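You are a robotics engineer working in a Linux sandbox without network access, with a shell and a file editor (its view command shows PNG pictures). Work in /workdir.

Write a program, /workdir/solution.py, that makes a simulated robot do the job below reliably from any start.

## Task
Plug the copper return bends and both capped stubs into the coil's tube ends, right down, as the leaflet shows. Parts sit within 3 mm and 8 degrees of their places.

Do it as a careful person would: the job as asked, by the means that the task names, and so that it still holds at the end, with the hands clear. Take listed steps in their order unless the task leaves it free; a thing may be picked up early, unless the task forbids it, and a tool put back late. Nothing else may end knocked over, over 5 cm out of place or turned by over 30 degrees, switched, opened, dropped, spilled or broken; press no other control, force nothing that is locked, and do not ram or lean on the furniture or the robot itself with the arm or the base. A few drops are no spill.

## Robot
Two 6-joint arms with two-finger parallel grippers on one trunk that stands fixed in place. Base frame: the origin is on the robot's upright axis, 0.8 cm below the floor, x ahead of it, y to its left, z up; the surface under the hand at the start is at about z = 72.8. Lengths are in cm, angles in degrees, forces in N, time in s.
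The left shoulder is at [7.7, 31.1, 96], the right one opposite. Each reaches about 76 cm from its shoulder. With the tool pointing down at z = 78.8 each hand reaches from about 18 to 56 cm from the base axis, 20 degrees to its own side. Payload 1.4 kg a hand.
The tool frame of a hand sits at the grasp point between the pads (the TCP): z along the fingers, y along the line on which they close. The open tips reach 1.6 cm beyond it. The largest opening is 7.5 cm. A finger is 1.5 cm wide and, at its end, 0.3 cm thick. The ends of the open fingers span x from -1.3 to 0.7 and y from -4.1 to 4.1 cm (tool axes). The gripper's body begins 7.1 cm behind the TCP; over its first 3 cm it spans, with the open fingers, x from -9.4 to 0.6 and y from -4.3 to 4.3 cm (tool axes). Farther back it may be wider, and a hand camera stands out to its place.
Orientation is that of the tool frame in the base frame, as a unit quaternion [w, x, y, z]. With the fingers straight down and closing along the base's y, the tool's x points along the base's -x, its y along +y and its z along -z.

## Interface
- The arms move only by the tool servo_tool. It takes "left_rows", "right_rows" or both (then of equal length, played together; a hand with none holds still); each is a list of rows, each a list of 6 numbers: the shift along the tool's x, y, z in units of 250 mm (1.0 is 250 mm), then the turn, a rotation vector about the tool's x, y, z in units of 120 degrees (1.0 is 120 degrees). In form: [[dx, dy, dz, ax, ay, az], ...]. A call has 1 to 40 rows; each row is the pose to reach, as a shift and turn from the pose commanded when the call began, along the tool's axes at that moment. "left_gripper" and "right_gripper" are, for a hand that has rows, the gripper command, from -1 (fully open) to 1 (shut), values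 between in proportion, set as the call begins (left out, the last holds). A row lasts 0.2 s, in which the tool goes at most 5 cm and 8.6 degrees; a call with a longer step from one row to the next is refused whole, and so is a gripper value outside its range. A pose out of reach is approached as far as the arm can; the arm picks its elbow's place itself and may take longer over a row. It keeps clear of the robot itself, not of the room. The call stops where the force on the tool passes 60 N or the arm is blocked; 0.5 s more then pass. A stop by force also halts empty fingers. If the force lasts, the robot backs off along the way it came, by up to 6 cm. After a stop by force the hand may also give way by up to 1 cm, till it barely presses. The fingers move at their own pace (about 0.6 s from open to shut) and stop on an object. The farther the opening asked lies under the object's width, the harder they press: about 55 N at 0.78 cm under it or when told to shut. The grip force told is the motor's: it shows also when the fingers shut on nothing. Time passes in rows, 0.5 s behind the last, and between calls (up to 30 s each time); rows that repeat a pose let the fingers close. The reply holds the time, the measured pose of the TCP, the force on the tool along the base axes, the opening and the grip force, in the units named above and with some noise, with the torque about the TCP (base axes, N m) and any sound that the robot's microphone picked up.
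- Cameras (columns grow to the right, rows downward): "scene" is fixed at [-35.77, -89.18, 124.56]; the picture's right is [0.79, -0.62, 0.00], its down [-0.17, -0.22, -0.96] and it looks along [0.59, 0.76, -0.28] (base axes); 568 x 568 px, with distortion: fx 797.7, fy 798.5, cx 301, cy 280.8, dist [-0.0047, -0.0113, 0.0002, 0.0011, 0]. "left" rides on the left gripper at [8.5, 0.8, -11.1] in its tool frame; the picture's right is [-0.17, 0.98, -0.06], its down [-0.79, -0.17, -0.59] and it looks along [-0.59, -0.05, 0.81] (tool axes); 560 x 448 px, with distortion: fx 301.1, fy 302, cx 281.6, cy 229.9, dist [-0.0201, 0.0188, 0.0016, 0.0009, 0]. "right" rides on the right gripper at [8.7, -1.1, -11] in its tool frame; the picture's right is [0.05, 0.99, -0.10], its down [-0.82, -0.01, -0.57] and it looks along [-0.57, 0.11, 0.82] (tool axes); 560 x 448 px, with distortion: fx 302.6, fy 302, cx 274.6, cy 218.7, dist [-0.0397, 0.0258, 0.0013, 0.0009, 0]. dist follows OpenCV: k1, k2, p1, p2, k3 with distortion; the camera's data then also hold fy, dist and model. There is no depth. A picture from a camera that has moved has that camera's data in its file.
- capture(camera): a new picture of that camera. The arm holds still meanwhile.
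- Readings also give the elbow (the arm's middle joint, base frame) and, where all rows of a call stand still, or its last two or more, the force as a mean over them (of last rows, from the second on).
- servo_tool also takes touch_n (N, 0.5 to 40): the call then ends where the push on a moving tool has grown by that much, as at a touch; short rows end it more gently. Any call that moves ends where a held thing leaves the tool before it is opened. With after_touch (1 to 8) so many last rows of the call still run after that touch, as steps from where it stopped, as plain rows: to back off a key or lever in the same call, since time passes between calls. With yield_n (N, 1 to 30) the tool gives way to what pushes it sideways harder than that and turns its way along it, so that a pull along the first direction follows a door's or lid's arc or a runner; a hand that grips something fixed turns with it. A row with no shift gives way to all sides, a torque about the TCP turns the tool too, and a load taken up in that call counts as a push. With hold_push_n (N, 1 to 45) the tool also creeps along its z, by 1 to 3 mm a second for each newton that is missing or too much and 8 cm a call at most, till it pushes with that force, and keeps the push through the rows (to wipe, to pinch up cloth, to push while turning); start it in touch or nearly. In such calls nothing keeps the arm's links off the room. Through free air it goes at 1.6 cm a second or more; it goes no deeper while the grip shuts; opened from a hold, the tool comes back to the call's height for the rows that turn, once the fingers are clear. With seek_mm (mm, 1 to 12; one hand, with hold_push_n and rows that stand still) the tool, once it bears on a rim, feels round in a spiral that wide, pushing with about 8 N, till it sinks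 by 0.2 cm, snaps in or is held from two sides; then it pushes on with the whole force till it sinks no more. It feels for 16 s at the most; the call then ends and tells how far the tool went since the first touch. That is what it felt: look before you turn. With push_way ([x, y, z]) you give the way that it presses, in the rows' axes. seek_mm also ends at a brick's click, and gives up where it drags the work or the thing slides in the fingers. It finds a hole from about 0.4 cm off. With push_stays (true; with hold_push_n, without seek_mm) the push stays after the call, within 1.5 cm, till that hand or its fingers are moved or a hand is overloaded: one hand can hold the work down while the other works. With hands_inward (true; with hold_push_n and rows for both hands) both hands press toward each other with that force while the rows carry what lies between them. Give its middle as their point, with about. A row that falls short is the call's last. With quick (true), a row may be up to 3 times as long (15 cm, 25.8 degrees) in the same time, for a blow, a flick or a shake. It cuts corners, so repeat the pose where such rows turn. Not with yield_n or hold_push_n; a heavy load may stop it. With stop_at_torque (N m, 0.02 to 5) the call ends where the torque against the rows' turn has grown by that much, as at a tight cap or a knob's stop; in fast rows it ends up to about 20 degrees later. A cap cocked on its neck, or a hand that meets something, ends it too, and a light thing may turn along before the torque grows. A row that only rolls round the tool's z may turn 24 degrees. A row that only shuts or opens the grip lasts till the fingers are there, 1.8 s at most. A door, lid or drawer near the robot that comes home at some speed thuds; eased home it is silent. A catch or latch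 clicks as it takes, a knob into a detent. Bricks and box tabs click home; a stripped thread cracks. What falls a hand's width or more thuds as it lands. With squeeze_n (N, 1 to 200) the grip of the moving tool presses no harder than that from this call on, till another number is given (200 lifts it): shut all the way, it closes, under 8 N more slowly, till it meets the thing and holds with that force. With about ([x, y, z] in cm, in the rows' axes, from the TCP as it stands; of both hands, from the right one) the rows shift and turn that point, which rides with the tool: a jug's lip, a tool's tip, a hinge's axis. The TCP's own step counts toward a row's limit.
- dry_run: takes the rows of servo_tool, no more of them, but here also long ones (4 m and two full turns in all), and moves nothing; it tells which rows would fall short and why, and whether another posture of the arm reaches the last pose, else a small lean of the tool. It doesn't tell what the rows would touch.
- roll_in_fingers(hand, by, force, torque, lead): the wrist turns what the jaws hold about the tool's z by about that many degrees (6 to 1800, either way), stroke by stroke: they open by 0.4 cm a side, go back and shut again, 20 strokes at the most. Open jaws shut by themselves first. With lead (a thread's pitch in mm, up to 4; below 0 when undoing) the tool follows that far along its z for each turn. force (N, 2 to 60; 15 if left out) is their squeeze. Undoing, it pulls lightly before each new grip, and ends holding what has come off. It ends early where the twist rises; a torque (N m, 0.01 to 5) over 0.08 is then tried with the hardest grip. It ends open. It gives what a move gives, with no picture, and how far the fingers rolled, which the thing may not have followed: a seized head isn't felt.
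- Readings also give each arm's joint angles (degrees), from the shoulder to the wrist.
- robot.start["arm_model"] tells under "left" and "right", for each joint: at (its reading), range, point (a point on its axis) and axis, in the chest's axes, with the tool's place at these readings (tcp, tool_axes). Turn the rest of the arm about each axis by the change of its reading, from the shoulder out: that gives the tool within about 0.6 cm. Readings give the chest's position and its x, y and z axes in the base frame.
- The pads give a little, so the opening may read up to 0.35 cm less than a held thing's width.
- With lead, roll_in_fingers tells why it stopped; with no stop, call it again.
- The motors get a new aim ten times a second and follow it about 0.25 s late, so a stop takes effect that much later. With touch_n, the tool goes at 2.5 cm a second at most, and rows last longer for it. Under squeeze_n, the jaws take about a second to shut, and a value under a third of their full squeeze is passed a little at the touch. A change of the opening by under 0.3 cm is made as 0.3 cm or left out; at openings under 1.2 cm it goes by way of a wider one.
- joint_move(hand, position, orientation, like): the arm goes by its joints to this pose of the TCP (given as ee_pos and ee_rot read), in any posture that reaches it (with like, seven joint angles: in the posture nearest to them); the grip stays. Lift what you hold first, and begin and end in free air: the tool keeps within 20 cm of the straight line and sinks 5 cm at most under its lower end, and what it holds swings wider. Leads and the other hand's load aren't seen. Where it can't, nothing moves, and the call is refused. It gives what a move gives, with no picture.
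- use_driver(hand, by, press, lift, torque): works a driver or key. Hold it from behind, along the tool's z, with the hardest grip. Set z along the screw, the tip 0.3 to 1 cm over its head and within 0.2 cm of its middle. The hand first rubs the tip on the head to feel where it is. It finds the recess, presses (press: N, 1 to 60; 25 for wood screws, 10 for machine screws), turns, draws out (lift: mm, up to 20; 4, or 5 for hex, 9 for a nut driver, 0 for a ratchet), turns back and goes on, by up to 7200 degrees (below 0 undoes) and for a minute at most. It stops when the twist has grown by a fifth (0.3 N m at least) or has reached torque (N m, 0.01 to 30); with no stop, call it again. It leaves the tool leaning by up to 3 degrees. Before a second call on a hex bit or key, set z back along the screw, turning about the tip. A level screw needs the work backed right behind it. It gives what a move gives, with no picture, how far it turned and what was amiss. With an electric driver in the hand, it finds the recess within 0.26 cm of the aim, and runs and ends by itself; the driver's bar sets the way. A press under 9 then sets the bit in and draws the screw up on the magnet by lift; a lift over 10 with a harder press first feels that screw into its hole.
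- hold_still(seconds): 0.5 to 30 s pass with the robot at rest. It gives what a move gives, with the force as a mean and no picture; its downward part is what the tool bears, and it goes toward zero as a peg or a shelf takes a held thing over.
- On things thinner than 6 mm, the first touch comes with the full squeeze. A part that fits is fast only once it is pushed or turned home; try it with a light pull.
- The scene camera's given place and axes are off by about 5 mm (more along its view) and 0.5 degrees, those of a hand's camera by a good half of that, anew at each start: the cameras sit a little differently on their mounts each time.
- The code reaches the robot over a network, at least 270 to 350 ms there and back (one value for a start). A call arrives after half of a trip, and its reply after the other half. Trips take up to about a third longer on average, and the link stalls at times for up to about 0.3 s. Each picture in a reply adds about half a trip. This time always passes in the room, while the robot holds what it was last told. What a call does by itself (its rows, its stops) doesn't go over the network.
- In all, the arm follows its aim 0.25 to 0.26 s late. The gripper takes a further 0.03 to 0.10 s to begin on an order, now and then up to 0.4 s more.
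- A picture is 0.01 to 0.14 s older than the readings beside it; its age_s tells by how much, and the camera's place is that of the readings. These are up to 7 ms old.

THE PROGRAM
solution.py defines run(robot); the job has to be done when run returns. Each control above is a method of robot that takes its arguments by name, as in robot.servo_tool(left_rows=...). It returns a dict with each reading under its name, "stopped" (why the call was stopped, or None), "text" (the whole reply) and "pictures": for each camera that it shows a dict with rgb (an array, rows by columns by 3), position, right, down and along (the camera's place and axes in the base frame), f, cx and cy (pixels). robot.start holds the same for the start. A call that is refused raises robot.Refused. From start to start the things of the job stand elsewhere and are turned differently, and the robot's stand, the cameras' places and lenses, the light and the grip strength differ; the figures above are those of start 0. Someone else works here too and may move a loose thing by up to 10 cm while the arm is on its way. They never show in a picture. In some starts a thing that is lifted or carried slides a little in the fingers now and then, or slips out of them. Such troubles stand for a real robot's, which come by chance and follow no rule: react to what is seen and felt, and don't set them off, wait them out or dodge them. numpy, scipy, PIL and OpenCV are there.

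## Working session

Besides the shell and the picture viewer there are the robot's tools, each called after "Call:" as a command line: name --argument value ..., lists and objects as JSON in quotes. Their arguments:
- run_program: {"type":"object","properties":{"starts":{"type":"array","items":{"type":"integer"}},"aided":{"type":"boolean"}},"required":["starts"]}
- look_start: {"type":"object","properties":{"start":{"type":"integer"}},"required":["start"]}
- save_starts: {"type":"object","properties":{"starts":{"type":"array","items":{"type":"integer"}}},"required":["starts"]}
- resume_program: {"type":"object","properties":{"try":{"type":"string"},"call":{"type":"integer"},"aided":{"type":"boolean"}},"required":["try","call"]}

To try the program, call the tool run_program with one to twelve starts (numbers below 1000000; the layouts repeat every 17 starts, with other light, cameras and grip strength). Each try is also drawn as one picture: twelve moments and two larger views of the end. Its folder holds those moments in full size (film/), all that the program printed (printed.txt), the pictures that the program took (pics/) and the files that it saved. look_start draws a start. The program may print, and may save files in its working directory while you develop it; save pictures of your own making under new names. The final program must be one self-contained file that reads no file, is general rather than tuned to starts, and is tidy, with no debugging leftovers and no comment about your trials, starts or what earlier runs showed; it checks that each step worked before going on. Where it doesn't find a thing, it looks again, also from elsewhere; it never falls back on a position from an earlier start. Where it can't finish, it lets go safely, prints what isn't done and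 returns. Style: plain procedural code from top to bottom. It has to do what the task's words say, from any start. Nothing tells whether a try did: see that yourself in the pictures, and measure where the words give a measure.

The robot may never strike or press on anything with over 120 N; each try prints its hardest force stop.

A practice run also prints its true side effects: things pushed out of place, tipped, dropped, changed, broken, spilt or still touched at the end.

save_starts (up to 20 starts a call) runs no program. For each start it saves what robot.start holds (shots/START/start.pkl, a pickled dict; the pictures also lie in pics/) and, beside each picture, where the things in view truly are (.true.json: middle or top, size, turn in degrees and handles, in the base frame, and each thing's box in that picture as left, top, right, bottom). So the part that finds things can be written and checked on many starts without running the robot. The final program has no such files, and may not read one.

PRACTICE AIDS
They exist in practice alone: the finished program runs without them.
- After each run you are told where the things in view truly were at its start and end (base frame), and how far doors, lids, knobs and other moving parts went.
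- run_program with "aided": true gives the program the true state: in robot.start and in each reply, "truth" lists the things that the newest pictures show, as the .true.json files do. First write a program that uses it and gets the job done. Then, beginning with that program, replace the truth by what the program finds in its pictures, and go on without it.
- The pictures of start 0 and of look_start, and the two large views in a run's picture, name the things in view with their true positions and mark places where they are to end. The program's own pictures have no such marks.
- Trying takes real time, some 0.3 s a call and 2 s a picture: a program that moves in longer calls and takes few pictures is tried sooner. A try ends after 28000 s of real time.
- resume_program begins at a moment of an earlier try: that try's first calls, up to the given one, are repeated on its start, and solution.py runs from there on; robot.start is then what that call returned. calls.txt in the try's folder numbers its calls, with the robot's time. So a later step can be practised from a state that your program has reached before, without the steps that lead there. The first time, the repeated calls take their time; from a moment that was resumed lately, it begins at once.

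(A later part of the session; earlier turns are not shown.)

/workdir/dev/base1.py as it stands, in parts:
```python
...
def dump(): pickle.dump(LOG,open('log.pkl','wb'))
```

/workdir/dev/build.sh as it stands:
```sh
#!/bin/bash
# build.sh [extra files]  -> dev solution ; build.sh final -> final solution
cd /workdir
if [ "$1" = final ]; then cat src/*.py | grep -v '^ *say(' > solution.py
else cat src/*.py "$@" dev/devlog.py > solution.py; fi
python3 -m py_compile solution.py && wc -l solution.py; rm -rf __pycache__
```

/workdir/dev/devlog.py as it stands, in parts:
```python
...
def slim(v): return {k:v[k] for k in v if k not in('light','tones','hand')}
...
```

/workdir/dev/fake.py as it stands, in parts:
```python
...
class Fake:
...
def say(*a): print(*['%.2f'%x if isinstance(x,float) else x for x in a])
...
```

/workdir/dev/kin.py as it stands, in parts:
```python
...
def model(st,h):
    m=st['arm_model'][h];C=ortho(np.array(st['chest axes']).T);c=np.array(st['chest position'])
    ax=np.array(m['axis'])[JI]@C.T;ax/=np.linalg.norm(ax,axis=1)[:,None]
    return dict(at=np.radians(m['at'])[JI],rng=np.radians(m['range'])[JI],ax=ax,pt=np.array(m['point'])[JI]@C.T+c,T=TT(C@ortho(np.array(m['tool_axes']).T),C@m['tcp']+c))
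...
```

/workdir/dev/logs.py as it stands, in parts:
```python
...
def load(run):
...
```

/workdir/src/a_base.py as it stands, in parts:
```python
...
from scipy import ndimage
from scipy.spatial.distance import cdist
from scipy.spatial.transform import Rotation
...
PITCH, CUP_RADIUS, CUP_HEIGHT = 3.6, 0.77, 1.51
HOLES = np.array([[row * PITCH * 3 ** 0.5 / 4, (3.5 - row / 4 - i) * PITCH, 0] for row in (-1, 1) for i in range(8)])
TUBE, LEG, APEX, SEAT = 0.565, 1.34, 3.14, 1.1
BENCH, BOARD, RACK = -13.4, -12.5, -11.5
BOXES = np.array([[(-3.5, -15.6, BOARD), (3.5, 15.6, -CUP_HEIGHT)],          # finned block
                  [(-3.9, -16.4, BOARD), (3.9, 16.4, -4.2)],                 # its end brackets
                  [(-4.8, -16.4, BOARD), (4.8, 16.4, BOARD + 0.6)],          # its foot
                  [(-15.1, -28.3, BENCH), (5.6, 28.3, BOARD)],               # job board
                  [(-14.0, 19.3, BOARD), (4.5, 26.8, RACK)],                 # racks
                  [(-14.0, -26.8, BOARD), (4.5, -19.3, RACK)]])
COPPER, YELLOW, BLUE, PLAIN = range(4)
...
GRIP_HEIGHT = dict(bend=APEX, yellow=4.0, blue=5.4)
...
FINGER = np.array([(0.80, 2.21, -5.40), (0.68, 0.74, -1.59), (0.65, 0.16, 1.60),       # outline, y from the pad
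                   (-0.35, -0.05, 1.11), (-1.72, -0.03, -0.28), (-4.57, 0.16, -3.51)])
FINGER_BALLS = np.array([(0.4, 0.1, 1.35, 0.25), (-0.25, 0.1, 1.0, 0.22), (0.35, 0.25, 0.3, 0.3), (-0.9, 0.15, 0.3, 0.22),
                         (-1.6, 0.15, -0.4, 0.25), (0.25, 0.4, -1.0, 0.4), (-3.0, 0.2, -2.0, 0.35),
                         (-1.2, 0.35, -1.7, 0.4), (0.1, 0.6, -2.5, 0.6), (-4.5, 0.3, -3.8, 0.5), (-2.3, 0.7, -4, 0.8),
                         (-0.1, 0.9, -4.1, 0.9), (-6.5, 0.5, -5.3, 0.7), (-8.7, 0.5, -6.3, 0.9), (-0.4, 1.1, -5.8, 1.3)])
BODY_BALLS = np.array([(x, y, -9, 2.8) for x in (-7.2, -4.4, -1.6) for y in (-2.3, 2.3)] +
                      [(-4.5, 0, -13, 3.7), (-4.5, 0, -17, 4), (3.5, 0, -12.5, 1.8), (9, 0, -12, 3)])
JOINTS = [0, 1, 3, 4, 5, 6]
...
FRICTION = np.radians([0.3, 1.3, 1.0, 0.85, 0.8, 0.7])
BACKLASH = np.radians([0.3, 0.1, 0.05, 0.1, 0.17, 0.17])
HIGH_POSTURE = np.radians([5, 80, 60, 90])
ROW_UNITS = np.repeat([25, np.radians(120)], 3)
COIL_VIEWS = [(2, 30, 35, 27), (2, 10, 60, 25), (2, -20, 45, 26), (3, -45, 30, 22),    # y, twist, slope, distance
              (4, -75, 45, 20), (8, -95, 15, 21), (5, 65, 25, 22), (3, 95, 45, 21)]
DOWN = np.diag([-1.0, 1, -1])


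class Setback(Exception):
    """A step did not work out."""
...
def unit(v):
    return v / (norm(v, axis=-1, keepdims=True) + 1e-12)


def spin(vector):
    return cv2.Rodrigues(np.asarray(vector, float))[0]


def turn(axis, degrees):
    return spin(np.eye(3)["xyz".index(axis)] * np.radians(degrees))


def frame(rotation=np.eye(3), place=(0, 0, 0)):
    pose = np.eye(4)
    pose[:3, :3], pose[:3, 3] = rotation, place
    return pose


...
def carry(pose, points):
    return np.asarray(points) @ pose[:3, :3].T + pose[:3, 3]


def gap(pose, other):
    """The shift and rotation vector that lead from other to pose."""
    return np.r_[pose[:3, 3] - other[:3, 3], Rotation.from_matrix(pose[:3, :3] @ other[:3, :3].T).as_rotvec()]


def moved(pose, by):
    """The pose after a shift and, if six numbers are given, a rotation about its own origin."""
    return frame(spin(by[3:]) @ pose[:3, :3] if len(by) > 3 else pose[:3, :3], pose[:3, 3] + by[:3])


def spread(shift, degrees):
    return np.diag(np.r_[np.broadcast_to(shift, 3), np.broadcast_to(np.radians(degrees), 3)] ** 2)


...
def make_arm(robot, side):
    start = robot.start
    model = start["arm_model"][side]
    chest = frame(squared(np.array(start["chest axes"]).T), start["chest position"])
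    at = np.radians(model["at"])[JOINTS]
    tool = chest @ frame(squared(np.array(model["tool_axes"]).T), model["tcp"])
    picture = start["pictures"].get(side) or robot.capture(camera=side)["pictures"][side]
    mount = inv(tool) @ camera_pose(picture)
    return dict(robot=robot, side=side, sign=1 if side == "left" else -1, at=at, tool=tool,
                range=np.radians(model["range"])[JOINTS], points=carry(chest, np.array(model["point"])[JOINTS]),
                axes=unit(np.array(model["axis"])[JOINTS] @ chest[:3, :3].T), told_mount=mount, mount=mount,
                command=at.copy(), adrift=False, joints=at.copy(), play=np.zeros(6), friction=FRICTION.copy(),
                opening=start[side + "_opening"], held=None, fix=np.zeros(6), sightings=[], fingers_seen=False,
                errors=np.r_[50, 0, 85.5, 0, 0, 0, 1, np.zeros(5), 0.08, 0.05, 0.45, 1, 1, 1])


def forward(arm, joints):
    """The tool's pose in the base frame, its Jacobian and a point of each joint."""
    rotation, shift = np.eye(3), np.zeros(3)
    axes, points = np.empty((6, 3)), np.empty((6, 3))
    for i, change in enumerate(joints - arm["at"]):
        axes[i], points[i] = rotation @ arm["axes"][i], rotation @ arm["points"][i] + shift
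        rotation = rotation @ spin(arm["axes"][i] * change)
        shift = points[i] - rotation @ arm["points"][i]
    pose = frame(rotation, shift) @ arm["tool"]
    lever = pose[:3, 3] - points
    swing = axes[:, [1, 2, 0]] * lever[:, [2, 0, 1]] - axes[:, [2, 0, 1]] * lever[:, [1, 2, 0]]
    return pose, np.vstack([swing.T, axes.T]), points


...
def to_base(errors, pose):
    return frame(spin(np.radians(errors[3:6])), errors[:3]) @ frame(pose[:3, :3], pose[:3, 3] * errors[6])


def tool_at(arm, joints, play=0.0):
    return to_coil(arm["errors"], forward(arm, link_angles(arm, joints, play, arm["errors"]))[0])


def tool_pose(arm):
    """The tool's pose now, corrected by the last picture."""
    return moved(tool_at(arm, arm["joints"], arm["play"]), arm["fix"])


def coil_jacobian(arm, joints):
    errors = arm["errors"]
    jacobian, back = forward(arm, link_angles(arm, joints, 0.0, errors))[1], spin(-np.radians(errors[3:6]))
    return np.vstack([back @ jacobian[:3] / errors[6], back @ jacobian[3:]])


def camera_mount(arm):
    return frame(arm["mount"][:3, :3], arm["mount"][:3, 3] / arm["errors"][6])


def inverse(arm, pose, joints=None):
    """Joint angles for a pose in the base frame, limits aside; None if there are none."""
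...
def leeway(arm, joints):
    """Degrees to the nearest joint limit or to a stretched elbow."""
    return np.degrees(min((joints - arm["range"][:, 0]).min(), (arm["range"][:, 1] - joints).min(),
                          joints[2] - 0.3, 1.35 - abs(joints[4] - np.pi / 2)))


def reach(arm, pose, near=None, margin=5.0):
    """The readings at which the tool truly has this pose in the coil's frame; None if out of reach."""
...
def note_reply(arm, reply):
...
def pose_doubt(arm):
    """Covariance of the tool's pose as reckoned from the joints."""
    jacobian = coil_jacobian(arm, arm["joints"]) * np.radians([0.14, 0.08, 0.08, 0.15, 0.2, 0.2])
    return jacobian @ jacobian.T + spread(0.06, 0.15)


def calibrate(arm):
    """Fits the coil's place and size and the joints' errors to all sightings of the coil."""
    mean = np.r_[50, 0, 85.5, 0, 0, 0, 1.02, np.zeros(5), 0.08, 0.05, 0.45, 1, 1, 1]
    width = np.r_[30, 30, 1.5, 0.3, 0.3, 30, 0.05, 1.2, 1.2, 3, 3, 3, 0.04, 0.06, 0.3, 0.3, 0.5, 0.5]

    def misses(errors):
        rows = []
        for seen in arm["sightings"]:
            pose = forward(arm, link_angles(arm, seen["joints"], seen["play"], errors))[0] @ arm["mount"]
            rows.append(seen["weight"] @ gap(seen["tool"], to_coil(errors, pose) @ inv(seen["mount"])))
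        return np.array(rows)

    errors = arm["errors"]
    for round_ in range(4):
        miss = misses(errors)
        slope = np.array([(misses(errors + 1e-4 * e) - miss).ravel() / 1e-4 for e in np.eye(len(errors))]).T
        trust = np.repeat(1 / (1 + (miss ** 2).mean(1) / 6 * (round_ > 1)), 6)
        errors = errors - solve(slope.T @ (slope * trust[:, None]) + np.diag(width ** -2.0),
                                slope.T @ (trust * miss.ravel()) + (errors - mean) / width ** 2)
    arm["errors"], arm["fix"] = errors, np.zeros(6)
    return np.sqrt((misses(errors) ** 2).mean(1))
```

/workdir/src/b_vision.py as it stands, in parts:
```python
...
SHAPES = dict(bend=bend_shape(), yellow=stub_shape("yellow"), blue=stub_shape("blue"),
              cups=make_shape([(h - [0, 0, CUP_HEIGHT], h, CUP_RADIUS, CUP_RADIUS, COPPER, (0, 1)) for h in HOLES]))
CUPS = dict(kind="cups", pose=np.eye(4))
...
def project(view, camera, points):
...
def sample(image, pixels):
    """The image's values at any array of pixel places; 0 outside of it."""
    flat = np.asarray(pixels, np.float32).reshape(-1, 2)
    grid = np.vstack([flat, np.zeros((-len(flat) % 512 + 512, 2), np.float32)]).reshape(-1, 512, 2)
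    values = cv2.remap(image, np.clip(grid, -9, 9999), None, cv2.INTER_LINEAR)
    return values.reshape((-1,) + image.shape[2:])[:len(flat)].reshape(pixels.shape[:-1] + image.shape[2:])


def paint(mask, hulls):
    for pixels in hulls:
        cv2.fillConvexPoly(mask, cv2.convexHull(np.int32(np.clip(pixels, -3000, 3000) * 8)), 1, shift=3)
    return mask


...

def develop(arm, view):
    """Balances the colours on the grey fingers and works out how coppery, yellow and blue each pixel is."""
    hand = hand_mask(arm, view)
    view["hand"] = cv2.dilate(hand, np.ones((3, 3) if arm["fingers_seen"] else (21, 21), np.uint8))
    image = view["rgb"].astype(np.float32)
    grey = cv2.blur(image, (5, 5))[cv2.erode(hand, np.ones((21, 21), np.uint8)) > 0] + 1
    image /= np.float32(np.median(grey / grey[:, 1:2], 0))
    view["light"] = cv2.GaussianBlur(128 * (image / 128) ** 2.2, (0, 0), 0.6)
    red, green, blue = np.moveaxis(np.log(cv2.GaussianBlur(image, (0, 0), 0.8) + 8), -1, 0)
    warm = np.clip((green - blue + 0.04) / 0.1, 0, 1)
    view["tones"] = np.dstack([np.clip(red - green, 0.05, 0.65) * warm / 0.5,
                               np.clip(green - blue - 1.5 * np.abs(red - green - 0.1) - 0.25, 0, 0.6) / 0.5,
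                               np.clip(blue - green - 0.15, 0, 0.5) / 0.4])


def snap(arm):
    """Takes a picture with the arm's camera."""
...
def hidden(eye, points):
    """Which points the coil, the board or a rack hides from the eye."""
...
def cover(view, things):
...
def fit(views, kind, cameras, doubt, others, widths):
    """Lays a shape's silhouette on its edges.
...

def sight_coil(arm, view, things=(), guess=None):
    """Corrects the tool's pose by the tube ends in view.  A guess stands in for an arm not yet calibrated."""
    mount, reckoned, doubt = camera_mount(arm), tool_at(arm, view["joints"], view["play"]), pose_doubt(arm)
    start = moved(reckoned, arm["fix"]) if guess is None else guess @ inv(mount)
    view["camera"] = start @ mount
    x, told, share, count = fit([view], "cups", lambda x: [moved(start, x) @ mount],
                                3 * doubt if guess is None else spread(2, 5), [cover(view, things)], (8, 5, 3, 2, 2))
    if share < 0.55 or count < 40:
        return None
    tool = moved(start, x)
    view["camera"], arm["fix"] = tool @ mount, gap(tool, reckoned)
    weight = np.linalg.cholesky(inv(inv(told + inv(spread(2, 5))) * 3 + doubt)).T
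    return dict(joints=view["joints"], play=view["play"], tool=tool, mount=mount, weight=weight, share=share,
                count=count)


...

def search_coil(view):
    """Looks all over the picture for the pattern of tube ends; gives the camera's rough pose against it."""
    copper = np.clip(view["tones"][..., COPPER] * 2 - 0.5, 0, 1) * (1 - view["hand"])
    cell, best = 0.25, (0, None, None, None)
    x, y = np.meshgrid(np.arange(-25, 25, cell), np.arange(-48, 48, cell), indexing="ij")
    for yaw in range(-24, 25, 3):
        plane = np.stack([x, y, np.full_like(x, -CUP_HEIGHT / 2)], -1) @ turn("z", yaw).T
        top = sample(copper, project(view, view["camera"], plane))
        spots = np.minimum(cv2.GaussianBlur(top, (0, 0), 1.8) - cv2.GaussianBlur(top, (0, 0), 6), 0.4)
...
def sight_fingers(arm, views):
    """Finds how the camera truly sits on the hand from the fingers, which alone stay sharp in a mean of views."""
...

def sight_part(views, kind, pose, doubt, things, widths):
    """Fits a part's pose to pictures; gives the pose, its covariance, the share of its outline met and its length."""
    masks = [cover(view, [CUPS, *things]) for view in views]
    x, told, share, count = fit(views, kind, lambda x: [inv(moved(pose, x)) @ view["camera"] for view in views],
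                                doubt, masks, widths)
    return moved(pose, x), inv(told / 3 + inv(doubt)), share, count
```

View /workdir/v/a.png

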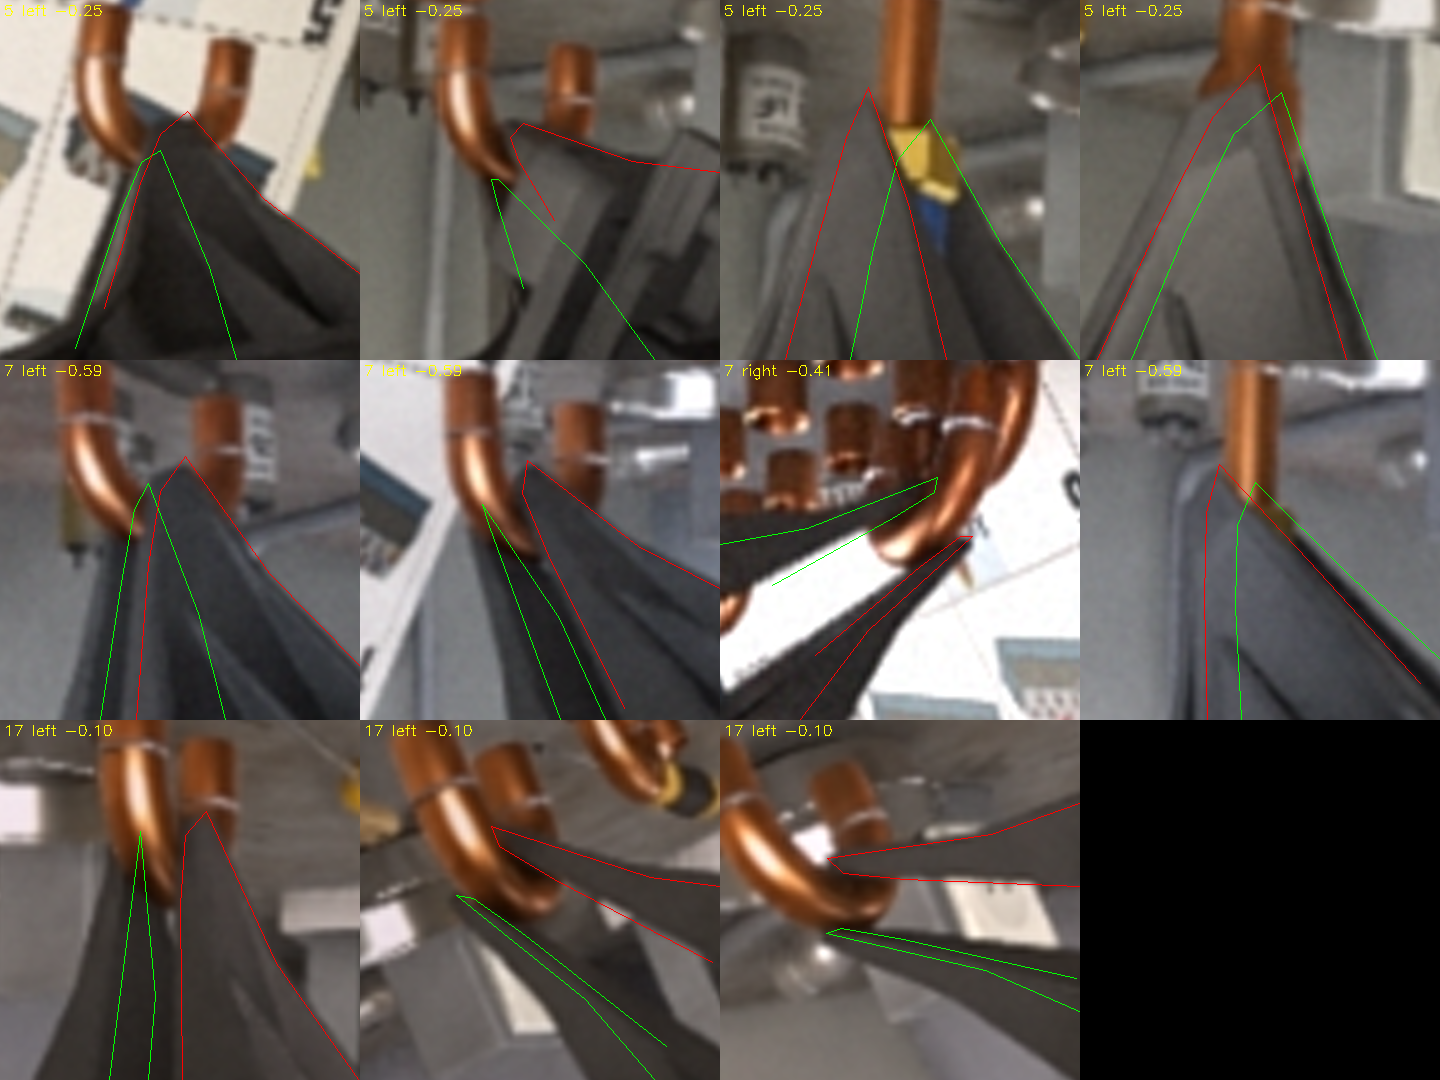

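```bash
cd /workdir && python3 - <<'E'
p='/workdir/src/a_base.py';s=open(p).read()
s=s.replace("HIGH_POSTURE = np.radians([5, 80, 60, 90])\n","")
s=s.replace("from scipy.spatial.distance","from scipy.optimize import linear_sum_assignment\nfrom scipy.sparse.csgraph import dijkstra\nfrom scipy.spatial.distance")
s=s.replace("TUBE, LEG, APEX,",'''STEPS = [("bend", (9, 10)), ("bend", (11, 12)), ("bend", (13, 14)),          # the leaflet's order: back row,
         ("bend", (1, 2)), ("bend", (3, 4)), ("bend", (5, 6)),               # front row,
         ("bend", (7, 15)), ("blue", (8,)), ("yellow", (0,))]                # crossover, outlet stub, inlet stub
TUBE, LEG, APEX,''')
a=s.index("    return dict(robot=robot, side");b=s.index("def forward")
s=s[:a]+'''    return dict(robot=robot, side=side, sign=1 if side == "left" else -1, at=at, tool=tool, told_mount=mount,
                mount=mount, range=np.radians(model["range"])[JOINTS],
                points=carry(chest, np.array(model["point"])[JOINTS]),
                axes=unit(np.array(model["axis"])[JOINTS] @ chest[:3, :3].T), command=at, adrift=False, joints=at,
                play=np.zeros(6), friction=np.array([FRICTION, FRICTION]), stiction=np.array([FRICTION, FRICTION]) * 1.4,
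                opening=start[side + "_opening"], held=None, fix=np.zeros(6), sightings=[], fingers_seen=False,
                errors=USUAL_ERRORS.copy())


'''+s[b:]
s=s.replace('''    mean = np.r_[50, 0, 85.5, 0, 0, 0, 1.02, np.zeros(5), 0.08, 0.05, 0.45, 1, 1, 1]
    width = np.r_[30, 30, 1.5, 0.3, 0.3, 30, 0.05, 1.2, 1.2, 3, 3, 3, 0.04, 0.06, 0.3, 0.3, 0.5, 0.5]

''','')
s=s.replace("np.diag(width ** -2.0)","np.diag(ERROR_WIDTHS ** -2.0)").replace("(errors - mean) / width ** 2","(errors - USUAL_ERRORS) / ERROR_WIDTHS ** 2")
s=s.replace("ROW_UNITS =","""# An arm's errors: the coil's place, turn and scale, five joint offsets, three sags, three shares of the backlash.
USUAL_ERRORS = np.r_[50, 0, 85.5, 0, 0, 0, 1.02, np.zeros(5), 0.08, 0.05, 0.35, 0.8, 0.9, 0.8]
ERROR_WIDTHS = np.r_[30, 30, 1.5, 0.3, 0.3, 30, 0.05, 1.2, 1.2, 3, 3, 3, 0.04, 0.06, 0.3, 0.3, 0.5, 0.5]
ROW_UNITS =""")
s=s.replace("DOWN = np.diag([-1.0, 1, -1])","DOWN = np.diag([-1.0, 1, -1])\nRANDOM = np.random.default_rng(0)")
s=s.replace('''def spread(''','''def raised(pose, height):
    return moved(pose, [0, 0, height])


def backed(pose, distance):
    return pose @ frame(place=(0, 0, -distance))


def spread(''')
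open(p,'w').write(s)

p='/workdir/src/b_vision.py';s=open(p).read()
a=s.index("def sight_coil");b=s.index("def search_coil")
s=s[:a]+'''def swivel_to_cups(view):
    """The camera's pose after the small swivel that best puts copper on the tube ends and none between them."""
    middles = HOLES - [0, 0, 0.9]
    between = np.vstack([middles + [0, PITCH / 2, -0.5], middles * [2, 1, 1.6]])
    copper = np.clip(view["tones"][..., COPPER] * 2 - 0.5, 0, 1) * (1 - view["hand"])
    copper = cv2.GaussianBlur(copper, (0, 0), 3)
    cameras = [view["camera"] @ frame(turn("x", a) @ turn("y", b)) for a, b in product(np.arange(-4, 4.1, 0.5), repeat=2)]
    return max(cameras, key=lambda c: sample(copper, project(view, c, middles)).mean()
               - sample(copper, project(view, c, between)).mean())


def sight_coil(arm, view, things=(), guess=None):
    """Corrects the tool's pose by the tube ends in view.  A guess stands in for an arm not yet calibrated."""
    mount, reckoned, doubt = camera_mount(arm), tool_at(arm, view["joints"], view["play"]), pose_doubt(arm)
    best = None
    for second_try in (False, True):
        camera = swivel_to_cups(view) if second_try else view["camera"] if guess is None else guess
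        start, trial = camera @ inv(mount), dict(view, camera=camera)
        x, told, share, count = fit([trial], "cups", lambda x: [moved(start, x) @ mount],
                                    3 * doubt + spread(0.15, 0.4) if guess is None and not second_try else spread(2, 5),
                                    [cover(trial, things)], (8, 5, 3, 2, 2))
        if count >= 45 and share > (best["share"] if best else 0.55):
            best = dict(joints=view["joints"], play=view["play"], tool=moved(start, x), mount=mount, share=share,
                        count=count, weight=np.linalg.cholesky(inv(inv(told + inv(spread(2, 5))) * 3 + doubt)).T)
        if share > 0.75 or guess is not None:
            break
    if best:
        view["camera"], arm["fix"] = best["tool"] @ mount, gap(best["tool"], reckoned)
    return best


'''+s[b:]
a=s.index("\ndef sight_part")
s=s[:a]+'''
def sight_part(views, kind, pose, doubt, things, tries=1):
    """Fits a part's pose to pictures, from scattered starts if need be; gives it and the share of its outline met."""
    masks, pivot = [cover(view, [CUPS, *things]) for view in views], frame(place=(0, 0, GRIP_HEIGHT[kind]))
    best = (pose, 0.0)
    for i in range(tries):
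        scatter = RANDOM.multivariate_normal(np.zeros(6), doubt) * min(i / 2, 1.5)
        start = moved((best[0] if i % 2 else pose) @ pivot, scatter * (0.3 if i % 2 else 1))
        x, _, share, count = fit(views, kind, lambda x: [pivot @ inv(moved(start, x)) @ v["camera"] for v in views],
                                 doubt, masks, (11, 7, 5, 3, 2, 2))
        share *= min(1, count / 16)
        if share > best[1]:
            best = (moved(start, x) @ inv(pivot), share)
        if best[1] > 0.8 - 0.005 * i:
            break
    return best
'''
s=s.replace('''    develop(arm, view)
    return view
''','''    develop(arm, view)
    return view


def mask_partner(arm, view):
    """Marks the other hand's fingers in a picture."""
    other = arm["partner"]
    for sign in (-1, 1):
        corners = np.vstack([FINGER * [1, 0, 1], FINGER * [1, 0, 1] + np.outer(0.6 - 0.22 * FINGER[:, 2], [0, 1, 0])])
        corners = carry(tool_pose(other), (corners + [0, other["opening"] / 2, 0]) * [1, sign, 1])
        paint(view["hand"], [project(view, view["camera"], corners)])
''')
open(p,'w').write(s)
E
cat > src/c_motion.py <<'E'


# ---------------------------------------------------------------- keeping clear

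def placed_balls(pose, balls):
    return np.c_[carry(pose, balls[:, :3]), balls[:, 3]]


def hand_balls(opening):
    fingers = FINGER_BALLS + [0, opening / 2, 0, 0]
    return np.vstack([fingers, fingers * [1, -1, 1, 1], BODY_BALLS])


def link_balls(arm, joints):
    """Balls that fill the arm from its foot to the wrist."""
    points, errors = forward(arm, joints)[2], arm["errors"]
    points = np.vstack([points[:1], np.linspace(*points[1:3], 6)[:-1], np.linspace(*points[2:4], 5), points[4:]])
    return np.c_[(points - errors[:3]) @ spin(np.radians(errors[3:6])) / errors[6], np.full(len(points), 4.5)]


def shoulder(arm):
    return link_balls(arm, arm["joints"])[0, :3]


def thing_balls(things):
    return np.vstack([placed_balls(thing["pose"], SHAPES[thing["kind"]]["balls"][::2]) for thing in things])


def load_balls(arm):
    """The hand with what it holds, in the tool's frame."""
    return np.vstack([hand_balls(arm["opening"])] + ([thing_balls([arm["held"]])] if arm["held"] else []))


def all_but(job, part=None):
    return [thing for thing in job["loose"] + job["seated"] if thing is not part]


def obstacles(job, arm, but=None):
    """Balls that fill the tube ends, the parts and the other arm."""
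    other = arm["partner"]
    return np.vstack([thing_balls([CUPS] + all_but(job, but)),
                      placed_balls(tool_pose(other), load_balls(other)[::2]) + [0, 0, 0, 1.5],
                      link_balls(other, other["joints"]) + [0, 0, 0, 1.5]])


def free_space(arm, balls, others):
    """Each ball's distance from the bench, the coil, the leaflet, the tools behind, the robot's stand and others."""
    points, (x, y, z) = balls[:, :3], balls[:, :3].T
    outside = np.maximum(BOXES[:, 0] - points[:, None], points[:, None] - BOXES[:, 1])
    base = carry(to_base(arm["errors"], np.eye(4)), points * arm["errors"][6])
    return np.min([(norm(np.maximum(outside, 0), axis=2) + np.minimum(outside.max(2), 0)).min(1), z - BENCH,
                   np.max([(5.7 + 0.5 * (z - BENCH) - x) * 0.89, y - 10, -36 - y, z - BENCH - 27], 0),
                   np.maximum(8 - x, z - BENCH - 4), np.max([2.5 - x, y + 36, z - BENCH - 3.5], 0),
                   np.minimum(np.maximum(base[:, 0] - 15, base[:, 2] - 90), base[:, 0] - 5),
                   (cdist(points, others[:, :3]) - others[:, 3]).min(1)], 0) - balls[:, 3]


def clearance(arm, joints, others):
    balls, links = placed_balls(tool_at(arm, joints), load_balls(arm)), link_balls(arm, joints)
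    return min(free_space(arm, np.vstack([balls, links[7:]]), others).min(),
               (cdist(links[:5, :3], balls[:, :3]) - balls[:, 3]).min() - 4.5)


def sweep(arm, start, goal, step):
    """Evenly spaced joint angles after start up to goal; no part of the hand goes much over step between two."""
    poses = [forward(arm, joints)[0] for joints in np.linspace(start, goal, 7)]
    longest = 6 * max(max(norm(d[:3]), 24 * norm(d[3:])) for d in map(gap, poses[1:], poses))
    return list(np.linspace(start, goal, int(longest / step) + 2)[1:])


def passable(arm, start, goal, others):
    """Whether the way between two postures keeps clear; near its ends it may be as tight as they are."""
    ends = [(tool_at(arm, q)[:3, 3], clearance(arm, q, others) - 0.3) for q in (start, goal)]
    for joints in sweep(arm, start, goal, 1.8)[:-1]:
        place = tool_at(arm, joints)[:3, 3]
        if clearance(arm, joints, others) < min([2.0] + [room + 0.08 * norm(place - end) for end, room in ends]):
            return False
    return True


def way_points(arm, start, goal):
    """Postures worth trying on the way: above both ends, and scattered between them."""
    found = [start + share * (goal - start) + RANDOM.normal([0, -0.25, -0.1, 0.1, 0, 0], 0.3)
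             for share in RANDOM.uniform(-0.1, 1.1, 60)]
    for joints, height, pull in product((start, goal), (4, 10, 17, 23), (0, 4, 9, -4)):
        pose = tool_at(arm, joints)
        inward = unit((shoulder(arm) - pose[:3, 3]) * [1, 1, 0])
        found.append(reach(arm, moved(pose, inward * pull + [0, 0, height]), joints))
    return [joints for joints in found if joints is not None and leeway(arm, joints) > 5]


def route(arm, goal, others):
    """The shortest chain of postures found that leads clear of everything to the goal; None if there is none."""
    stops = [arm["joints"], goal]
    if passable(arm, *stops, others):
        return stops
    stops += [joints for joints in way_points(arm, *stops) if clearance(arm, joints, others) > 2.3]
    places = np.array(stops) * [5, 5, 4, 2, 2, 1]
    lengths, tried = cdist(places, places) + 0.5, set()
    while len(tried) < 400:
        chain, onward = [0], dijkstra(lengths, indices=1, return_predecessors=True)[1]
        if onward[0] < 0:
            break
        while chain[-1] != 1:
            chain.append(onward[chain[-1]])
        for a, b in set(zip(chain, chain[1:])) - tried:
            tried.add((a, b))
            if not passable(arm, stops[a], stops[b], others):
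                lengths[a, b] = lengths[b, a] = 0
                break
        else:
            return [stops[i] for i in chain]
    return None


# ---------------------------------------------------------------- moving

def send(arm, commands, opening=None):
    """Sends joint commands as rows; gives why the call ended early, if it did."""
    side, origin = arm["side"], inv(forward(arm, arm["command"])[0])
    order = {side + "_rows": [(gap(origin @ forward(arm, c)[0], np.eye(4)) / ROW_UNITS).tolist() for c in commands]}
    if opening is not None:
        order[side + "_gripper"] = float(np.clip(1 - opening / 3.75, -1, 1))
    try:
        reply = arm["robot"].servo_tool(quick=True, **order)
    except arm["robot"].Refused as refusal:
        raise Setback(f"a move was refused: {refusal}")
    arm["command"] = commands[-1]
    note_reply(arm, reply)
    note_reply(arm["partner"], reply)
    return reply["stopped"] or ("out of reach" if "out of reach" in reply["text"] else None)


def anchor(arm):
    """Makes the commanded pose known again by a joint move to where the tool is."""
    pose = forward(arm, arm["joints"])[0]
    arm["command"], arm["adrift"] = arm["joints"], False
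    try:
        note_reply(arm, arm["robot"].joint_move(
            hand=arm["side"], position=pose[:3, 3].tolist(), like=np.degrees(np.insert(arm["joints"], 2, 0)).tolist(),
            orientation=np.roll(Rotation.from_matrix(pose[:3, :3]).as_quat(), 1).tolist()))
    except arm["robot"].Refused:
        arm["adrift"] = True


def play(arm, commands, opening=None):
    """Plays joint commands and sees that they ran and that a held part is still there."""
    trouble = send(arm, commands, opening)
    if trouble:
        anchor(arm["partner"])
        anchor(arm)
    if arm["held"] and arm["opening"] < 0.45:
        arm["held"] = None
        raise Setback("the part slipped out of the fingers")
    return not trouble


def follow(arm, path, opening=None, rest=2):
    """Leads the joints along a path, with each command ahead by what the joint's friction holds back."""
    commands, before, last, way = [], arm["joints"], arm["joints"], np.zeros(6)
    for joints in path:
        going = np.abs(joints - last) > np.radians(0.12)
        way, last = np.where(going, np.sign(joints - last), way), np.where(going, joints, last)
        commands.append(joints + way * np.where(way > 0, *arm["friction"]))
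    commands += commands[-1:] * rest
    if not all(play(arm, commands[first:first + 40], opening) for first in range(0, len(commands), 40)):
        return False
    lag = np.clip((arm["command"] - arm["joints"]) * way, 0.4 * FRICTION, 1.8 * FRICTION)
    telling = np.array([way > 0, way < 0]) & ((arm["joints"] - before) * way > np.radians(0.8))
    arm["friction"] += 0.4 * (rest == 2) * telling * (lag - arm["friction"])
    return True


def travel(arm, goal, others):
    """Goes to a posture round all obstacles."""
    for _ in range(2):
        chain = None if goal is None else route(arm, goal, others)
        if chain is None:
            raise Setback("there is no clear way")
        path = []
        for a, b in zip(chain, chain[1:]):
            stretch = sweep(arm, a, b, 3.0)
            path += [(a + stretch[0]) / 2] + stretch[:-1] + [b - (b - a) / len(stretch) / 3, b]
        arrived = follow(arm, path, rest=3)
        if arm["adrift"]:
            anchor(arm["partner"])
            anchor(arm)
        if arrived:
            return
    raise Setback("the arm was held up")


def line(arm, pose, step):
    """Joint angles along the straight way to a pose."""
    start, path, way = tool_at(arm, arm["joints"]), [arm["joints"]], gap(pose, tool_pose(arm))
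    for share in np.linspace(0, 1, int(max(norm(way[:3]), 15 * norm(way[3:])) / step) + 2)[1:]:
        path.append(reach(arm, moved(start, share * way), path[-1], 2.0))
        if path[-1] is None:
            raise Setback("a pose is out of reach")
    return path[1:]


def glide(arm, pose, opening=None):
    if not follow(arm, line(arm, pose, 0.6), opening):
        raise Setback("the arm was held up")


def point_jacobian(arm, point):
    """How a point given in the tool's frame shifts, and how the tool turns, with each joint."""
    jacobian = coil_jacobian(arm, arm["joints"])
    jacobian[:3] += np.cross(jacobian[3:].T, tool_pose(arm)[:3, :3] @ point).T
    return jacobian


def trim(arm, rider, goal, weight, enough):
    """Brings a frame that rides on the tool to its goal by flicks of the wrist, which overcome friction by a hair."""
    for _ in range(6):
        slope = weight @ point_jacobian(arm, rider[:3, 3])[:, 3:]
        change = solve(slope.T @ slope + 3 * np.eye(3), slope.T @ weight @ gap(goal, tool_pose(arm) @ rider))
        if norm(slope @ change) < enough:
            return
        change = np.r_[0, 0, 0, np.clip(change, -0.04, 0.04) * (norm(slope, axis=0) * np.abs(change) > enough / 2.5)]
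        calm, way, far = arm["joints"], np.sign(change), np.abs(change) > np.radians(0.7)
        last = calm + far * (change + way * np.where(way > 0, *arm["friction"]))
        flick = np.where(far, last, calm + 2.6 * change + way * np.where(way > 0, *arm["stiction"]))
        play(arm, [calm, flick] + [last] * (1 + far.any()))
        short = np.clip(2 * (calm + change - arm["joints"]) * way, -0.005, 0.005) * ~far
        arm["stiction"] = np.clip(arm["stiction"] + short * [way > 0, way < 0], 0.6 * FRICTION, 2.8 * FRICTION)
E
cat > src/d_survey.py <<'E'


# ---------------------------------------------------------------- looking round

def park(job, arm):
    goal = inverse(arm, frame(turn("z", 25 * arm["sign"]) @ turn("y", -10) @ DOWN, (30, 46 * arm["sign"], 100)))
    if norm(goal - arm["joints"]) > 0.2:
        travel(arm, goal, obstacles(job, arm))


def look_at(job, arm, aim, twist, slope, distance, swing=0, keep_off=np.zeros((0, 4))):
    """A picture of a place, taken as nearly as can be with the given twist, slope off the vertical and distance."""
    others, away, other = np.vstack([obstacles(job, arm), keep_off]), aim - shoulder(arm), arm["partner"]
    heading = np.degrees(np.arctan2(away[1], away[0])) + swing
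    screen, opened = placed_balls(tool_pose(other), hand_balls(other["opening"])), dict(arm, opening=7.5)
    screen = screen[norm(screen[:, :3] - aim, axis=1) > 3.5]
    changes = product(range(-32, 33, 8), (0, -25, 25, -50, 50), (0, -15, 15, -30, 30), (0, 3, 6, 10))
    for more, twisted, swung, farther in sorted(changes, key=lambda c: np.abs(c) @ [1, 0.4, 0.8, 2.5]):
        line_of_sight = turn("z", heading + swung) @ turn("y", -min(slope + more, 80))
        rotation = line_of_sight @ turn("z", twist + twisted) @ DOWN @ turn("y", 22)
        eye = aim + line_of_sight[:, 2] * (distance + farther)
        if (cdist(np.linspace(aim, eye, 30), screen[:, :3]) < screen[:, 3] + 0.6).any():
            continue
        joints = reach(arm, frame(rotation, eye - rotation @ arm["mount"][:3, 3]), margin=7.0)
        if joints is not None and clearance(opened, joints, others) > 2.5 and not hidden(eye, np.array([aim]))[0]:
            travel(arm, joints, others)
            if arm["opening"] < 7.2 and not arm["held"]:
                play(arm, [arm["command"]] * 3, 7.5)
            return snap(arm)
    return None


def learn(arm, seen):
    """Adds a sighting of the coil to the arm's calibration and drops any that disagrees with the rest."""
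    arm["sightings"].append(seen)
    misses = calibrate(arm)
    if misses.max() > 4:
        say("drop", arm["side"], seen["share"], seen["count"], misses.argmax(), len(misses), misses.max())
        del arm["sightings"][misses.argmax()]
        calibrate(arm)
    if not arm["partner"]["sightings"]:
        arm["partner"]["errors"][:7] = arm["errors"][:7]


def find_coil(job, arm, view):
    """Finds the coil in a picture although the arm's errors are not well known yet, and learns from it."""
    sure = len(arm["sightings"]) >= 3
    guess = search_coil(view)
    if guess is not None and sure:
        steps = np.vstack([HOLES - HOLES[3], HOLES - HOLES[11]])
        guess = moved(guess, steps[norm(steps - (view["camera"] @ inv(guess))[:3, 3], axis=1).argmin()])
    found = [sight_coil(arm, view, job["seated"]) if sure else None,
             None if guess is None else sight_coil(arm, view, job["seated"], guess)]
    if any(found):
        learn(arm, max(filter(None, found), key=lambda seen: seen["share"]))
    return any(found)


def measure_arm(job, arm):
    """Looks at the coil from several sides to learn where it is and how the arm and its camera are off."""
    park(job, arm["partner"])
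    arm["sightings"] = []
    for aim, slope in (((0, 3, 1), 44), ((0, 16, 1), 44), ((8, 5, 1), 54), ((-6, -10, 1), 38)):
        views = [look_at(job, arm, aim, 20 * arm["sign"], slope, 33)]
        if views[0] and find_coil(job, arm, views[0]):
            break
    else:
        raise Setback("the coil was not found")
    for y, twist, slope, distance in COIL_VIEWS:
        view = look_at(job, arm, (0, y * arm["sign"], 0.1), twist * arm["sign"], slope, distance)
        if view:
            find_coil(job, arm, view)
            views.append(view)
    if len(arm["sightings"]) < 5:
        raise Setback("the coil was not seen well enough")
    sight_fingers(arm, views)
    calibrate(arm)
    say("errors", arm["side"], len(arm["sightings"]), arm["errors"], arm["fingers_seen"], gap(arm["mount"], arm["told_mount"])[:3])


def scan(job, arm, looks):
    """Pictures of places, each given as aim, twist, slope and swing; the coil, where it shows, refines the arm."""
    park(job, arm["partner"])
    views = []
    for aim, twist, slope, swing in looks:
        view = look_at(job, arm, aim, twist * arm["sign"], slope, 27, swing * arm["sign"])
        seen = view and sight_coil(arm, view, job["seated"])
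        if seen and seen["count"] > 120:
            learn(arm, seen)
        views += [view] if view else []
    for view in views:
        view["camera"] = tool_at(arm, view["joints"], view["play"]) @ camera_mount(arm)
    return views


def scan_side(job, arm):
    return scan(job, arm, [((x, y * arm["sign"], -11), *how) for x, y, *how in SIDE_VIEWS])
E
python3 - <<'E'
p='/workdir/src/a_base.py';s=open(p).read()
s=s.replace("DOWN = np.diag","""SIDE_VIEWS = [(-10, 4, 0, 30, 0), (-10, 12, 80, 25, 40), (-6, 25, 50, 35, 45),         # x, y, twist, slope, swing
              (-6, 27, 0, 22, 0), (-7, 25, -70, 35, -60)]
DOWN = np.diag""")
open(p,'w').write(s)
E
mv src/f_plan.py src/g_handle.py dev/; cat > dev/x3.py <<'E'

def run(robot):
    arms=[make_arm(robot,s) for s in('left','right')];arms[0]['partner'],arms[1]['partner']=arms[::-1]
    job=dict(arms=arms,loose=[],seated=[]);V=[]
    for arm in arms:
        measure_arm(job,arm);V+=[(arm['side'],slim(v)) for v in scan_side(job,arm)]
    A={a['side']:{k:a[k] for k in a if k not in('robot','partner')} for a in arms}
    pickle.dump((V,A),open('views.pkl','wb'))
    v=look_at(job,arm,(12,-12,0),0,62,36,-20);sight_coil(arm,v);pickle.dump(slim(v),open('leaflet.pkl','wb'))
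E
dev/build.sh dev/x3.py; cat >> dev/fake.py <<'E'
def dry(logf='runs/009_start17/log.pkl'):
    L=pickle.load(open(logf,'rb'));rb=Fake(L);arms=[make_arm(rb,s) for s in('left','right')];arms[0]['partner'],arms[1]['partner']=arms[::-1]
    def send(arm,commands,opening=None):
        arm['joints']=arm['command']=commands[-1];arm['rows']=len(commands)
        if opening is not None: arm['opening']=max(opening,1.1)
    globals()['send']=send;globals()['snap']=lambda a:dict(camera=tool_pose(a)@camera_mount(a))
    return dict(arms=arms,loose=[],seated=[])
E
cat > dev/t13.py <<'E'
from fake import *
import time
job=dry();t=time.time()
for c in((43,-1),(56,16),(60,-4)):
  for a in job['arms']:a['errors'][:2]=c
  for a in job['arms']:
    park(job,a['partner']);o=''
    for x,y,tw,sl,sw in SIDE_VIEWS:
        v=look_at(job,a,(x,y*a['sign'],-11),tw*a['sign'],sl,27,sw*a['sign']);o+=str(v and np.round(v['camera'][:3,3]))+str(a['rows'])
    print(c,o)
print(time.time()-t)
E
OMP_NUM_THREADS=1 python3 dev/t13.py
```

```text
990 solution.py
(43, -1) [-19.  14.  11.]12[-14.  12.  16.]24[-13.  20.  14.]9[-16.  28.  14.]18[-11.  36.  13.]17
(43, -1) [-20. -13.  11.]21[-14. -12.  16.]24[-13. -20.  14.]9[-16. -28.  14.]18[-11. -33.  15.]17
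(56, 16) [-22.   7.  12.]17[-16.   7.  15.]24[-13.  12.  11.]9[-15.  24.  13.]18[-18.  36.  11.]20
(56, 16) [-21. -15.   9.]31[-21. -12.  14.]23[-21. -20.  11.]9[-18. -32.  12.]18[ -8. -40.  11.]20
(60, -4) [-21.  11.  12.]27[-21.  10.  14.]23[-18.  17.  10.]9[-19.  29.  12.]18[-12.  39.  11.]20
(60, -4) [-22.  -9.  12.]23[-21.  -8.  14.]23[-17. -15.  10.]9[-19. -26.  12.]18[-15. -38.  11.]20
1.3464717864990234
```

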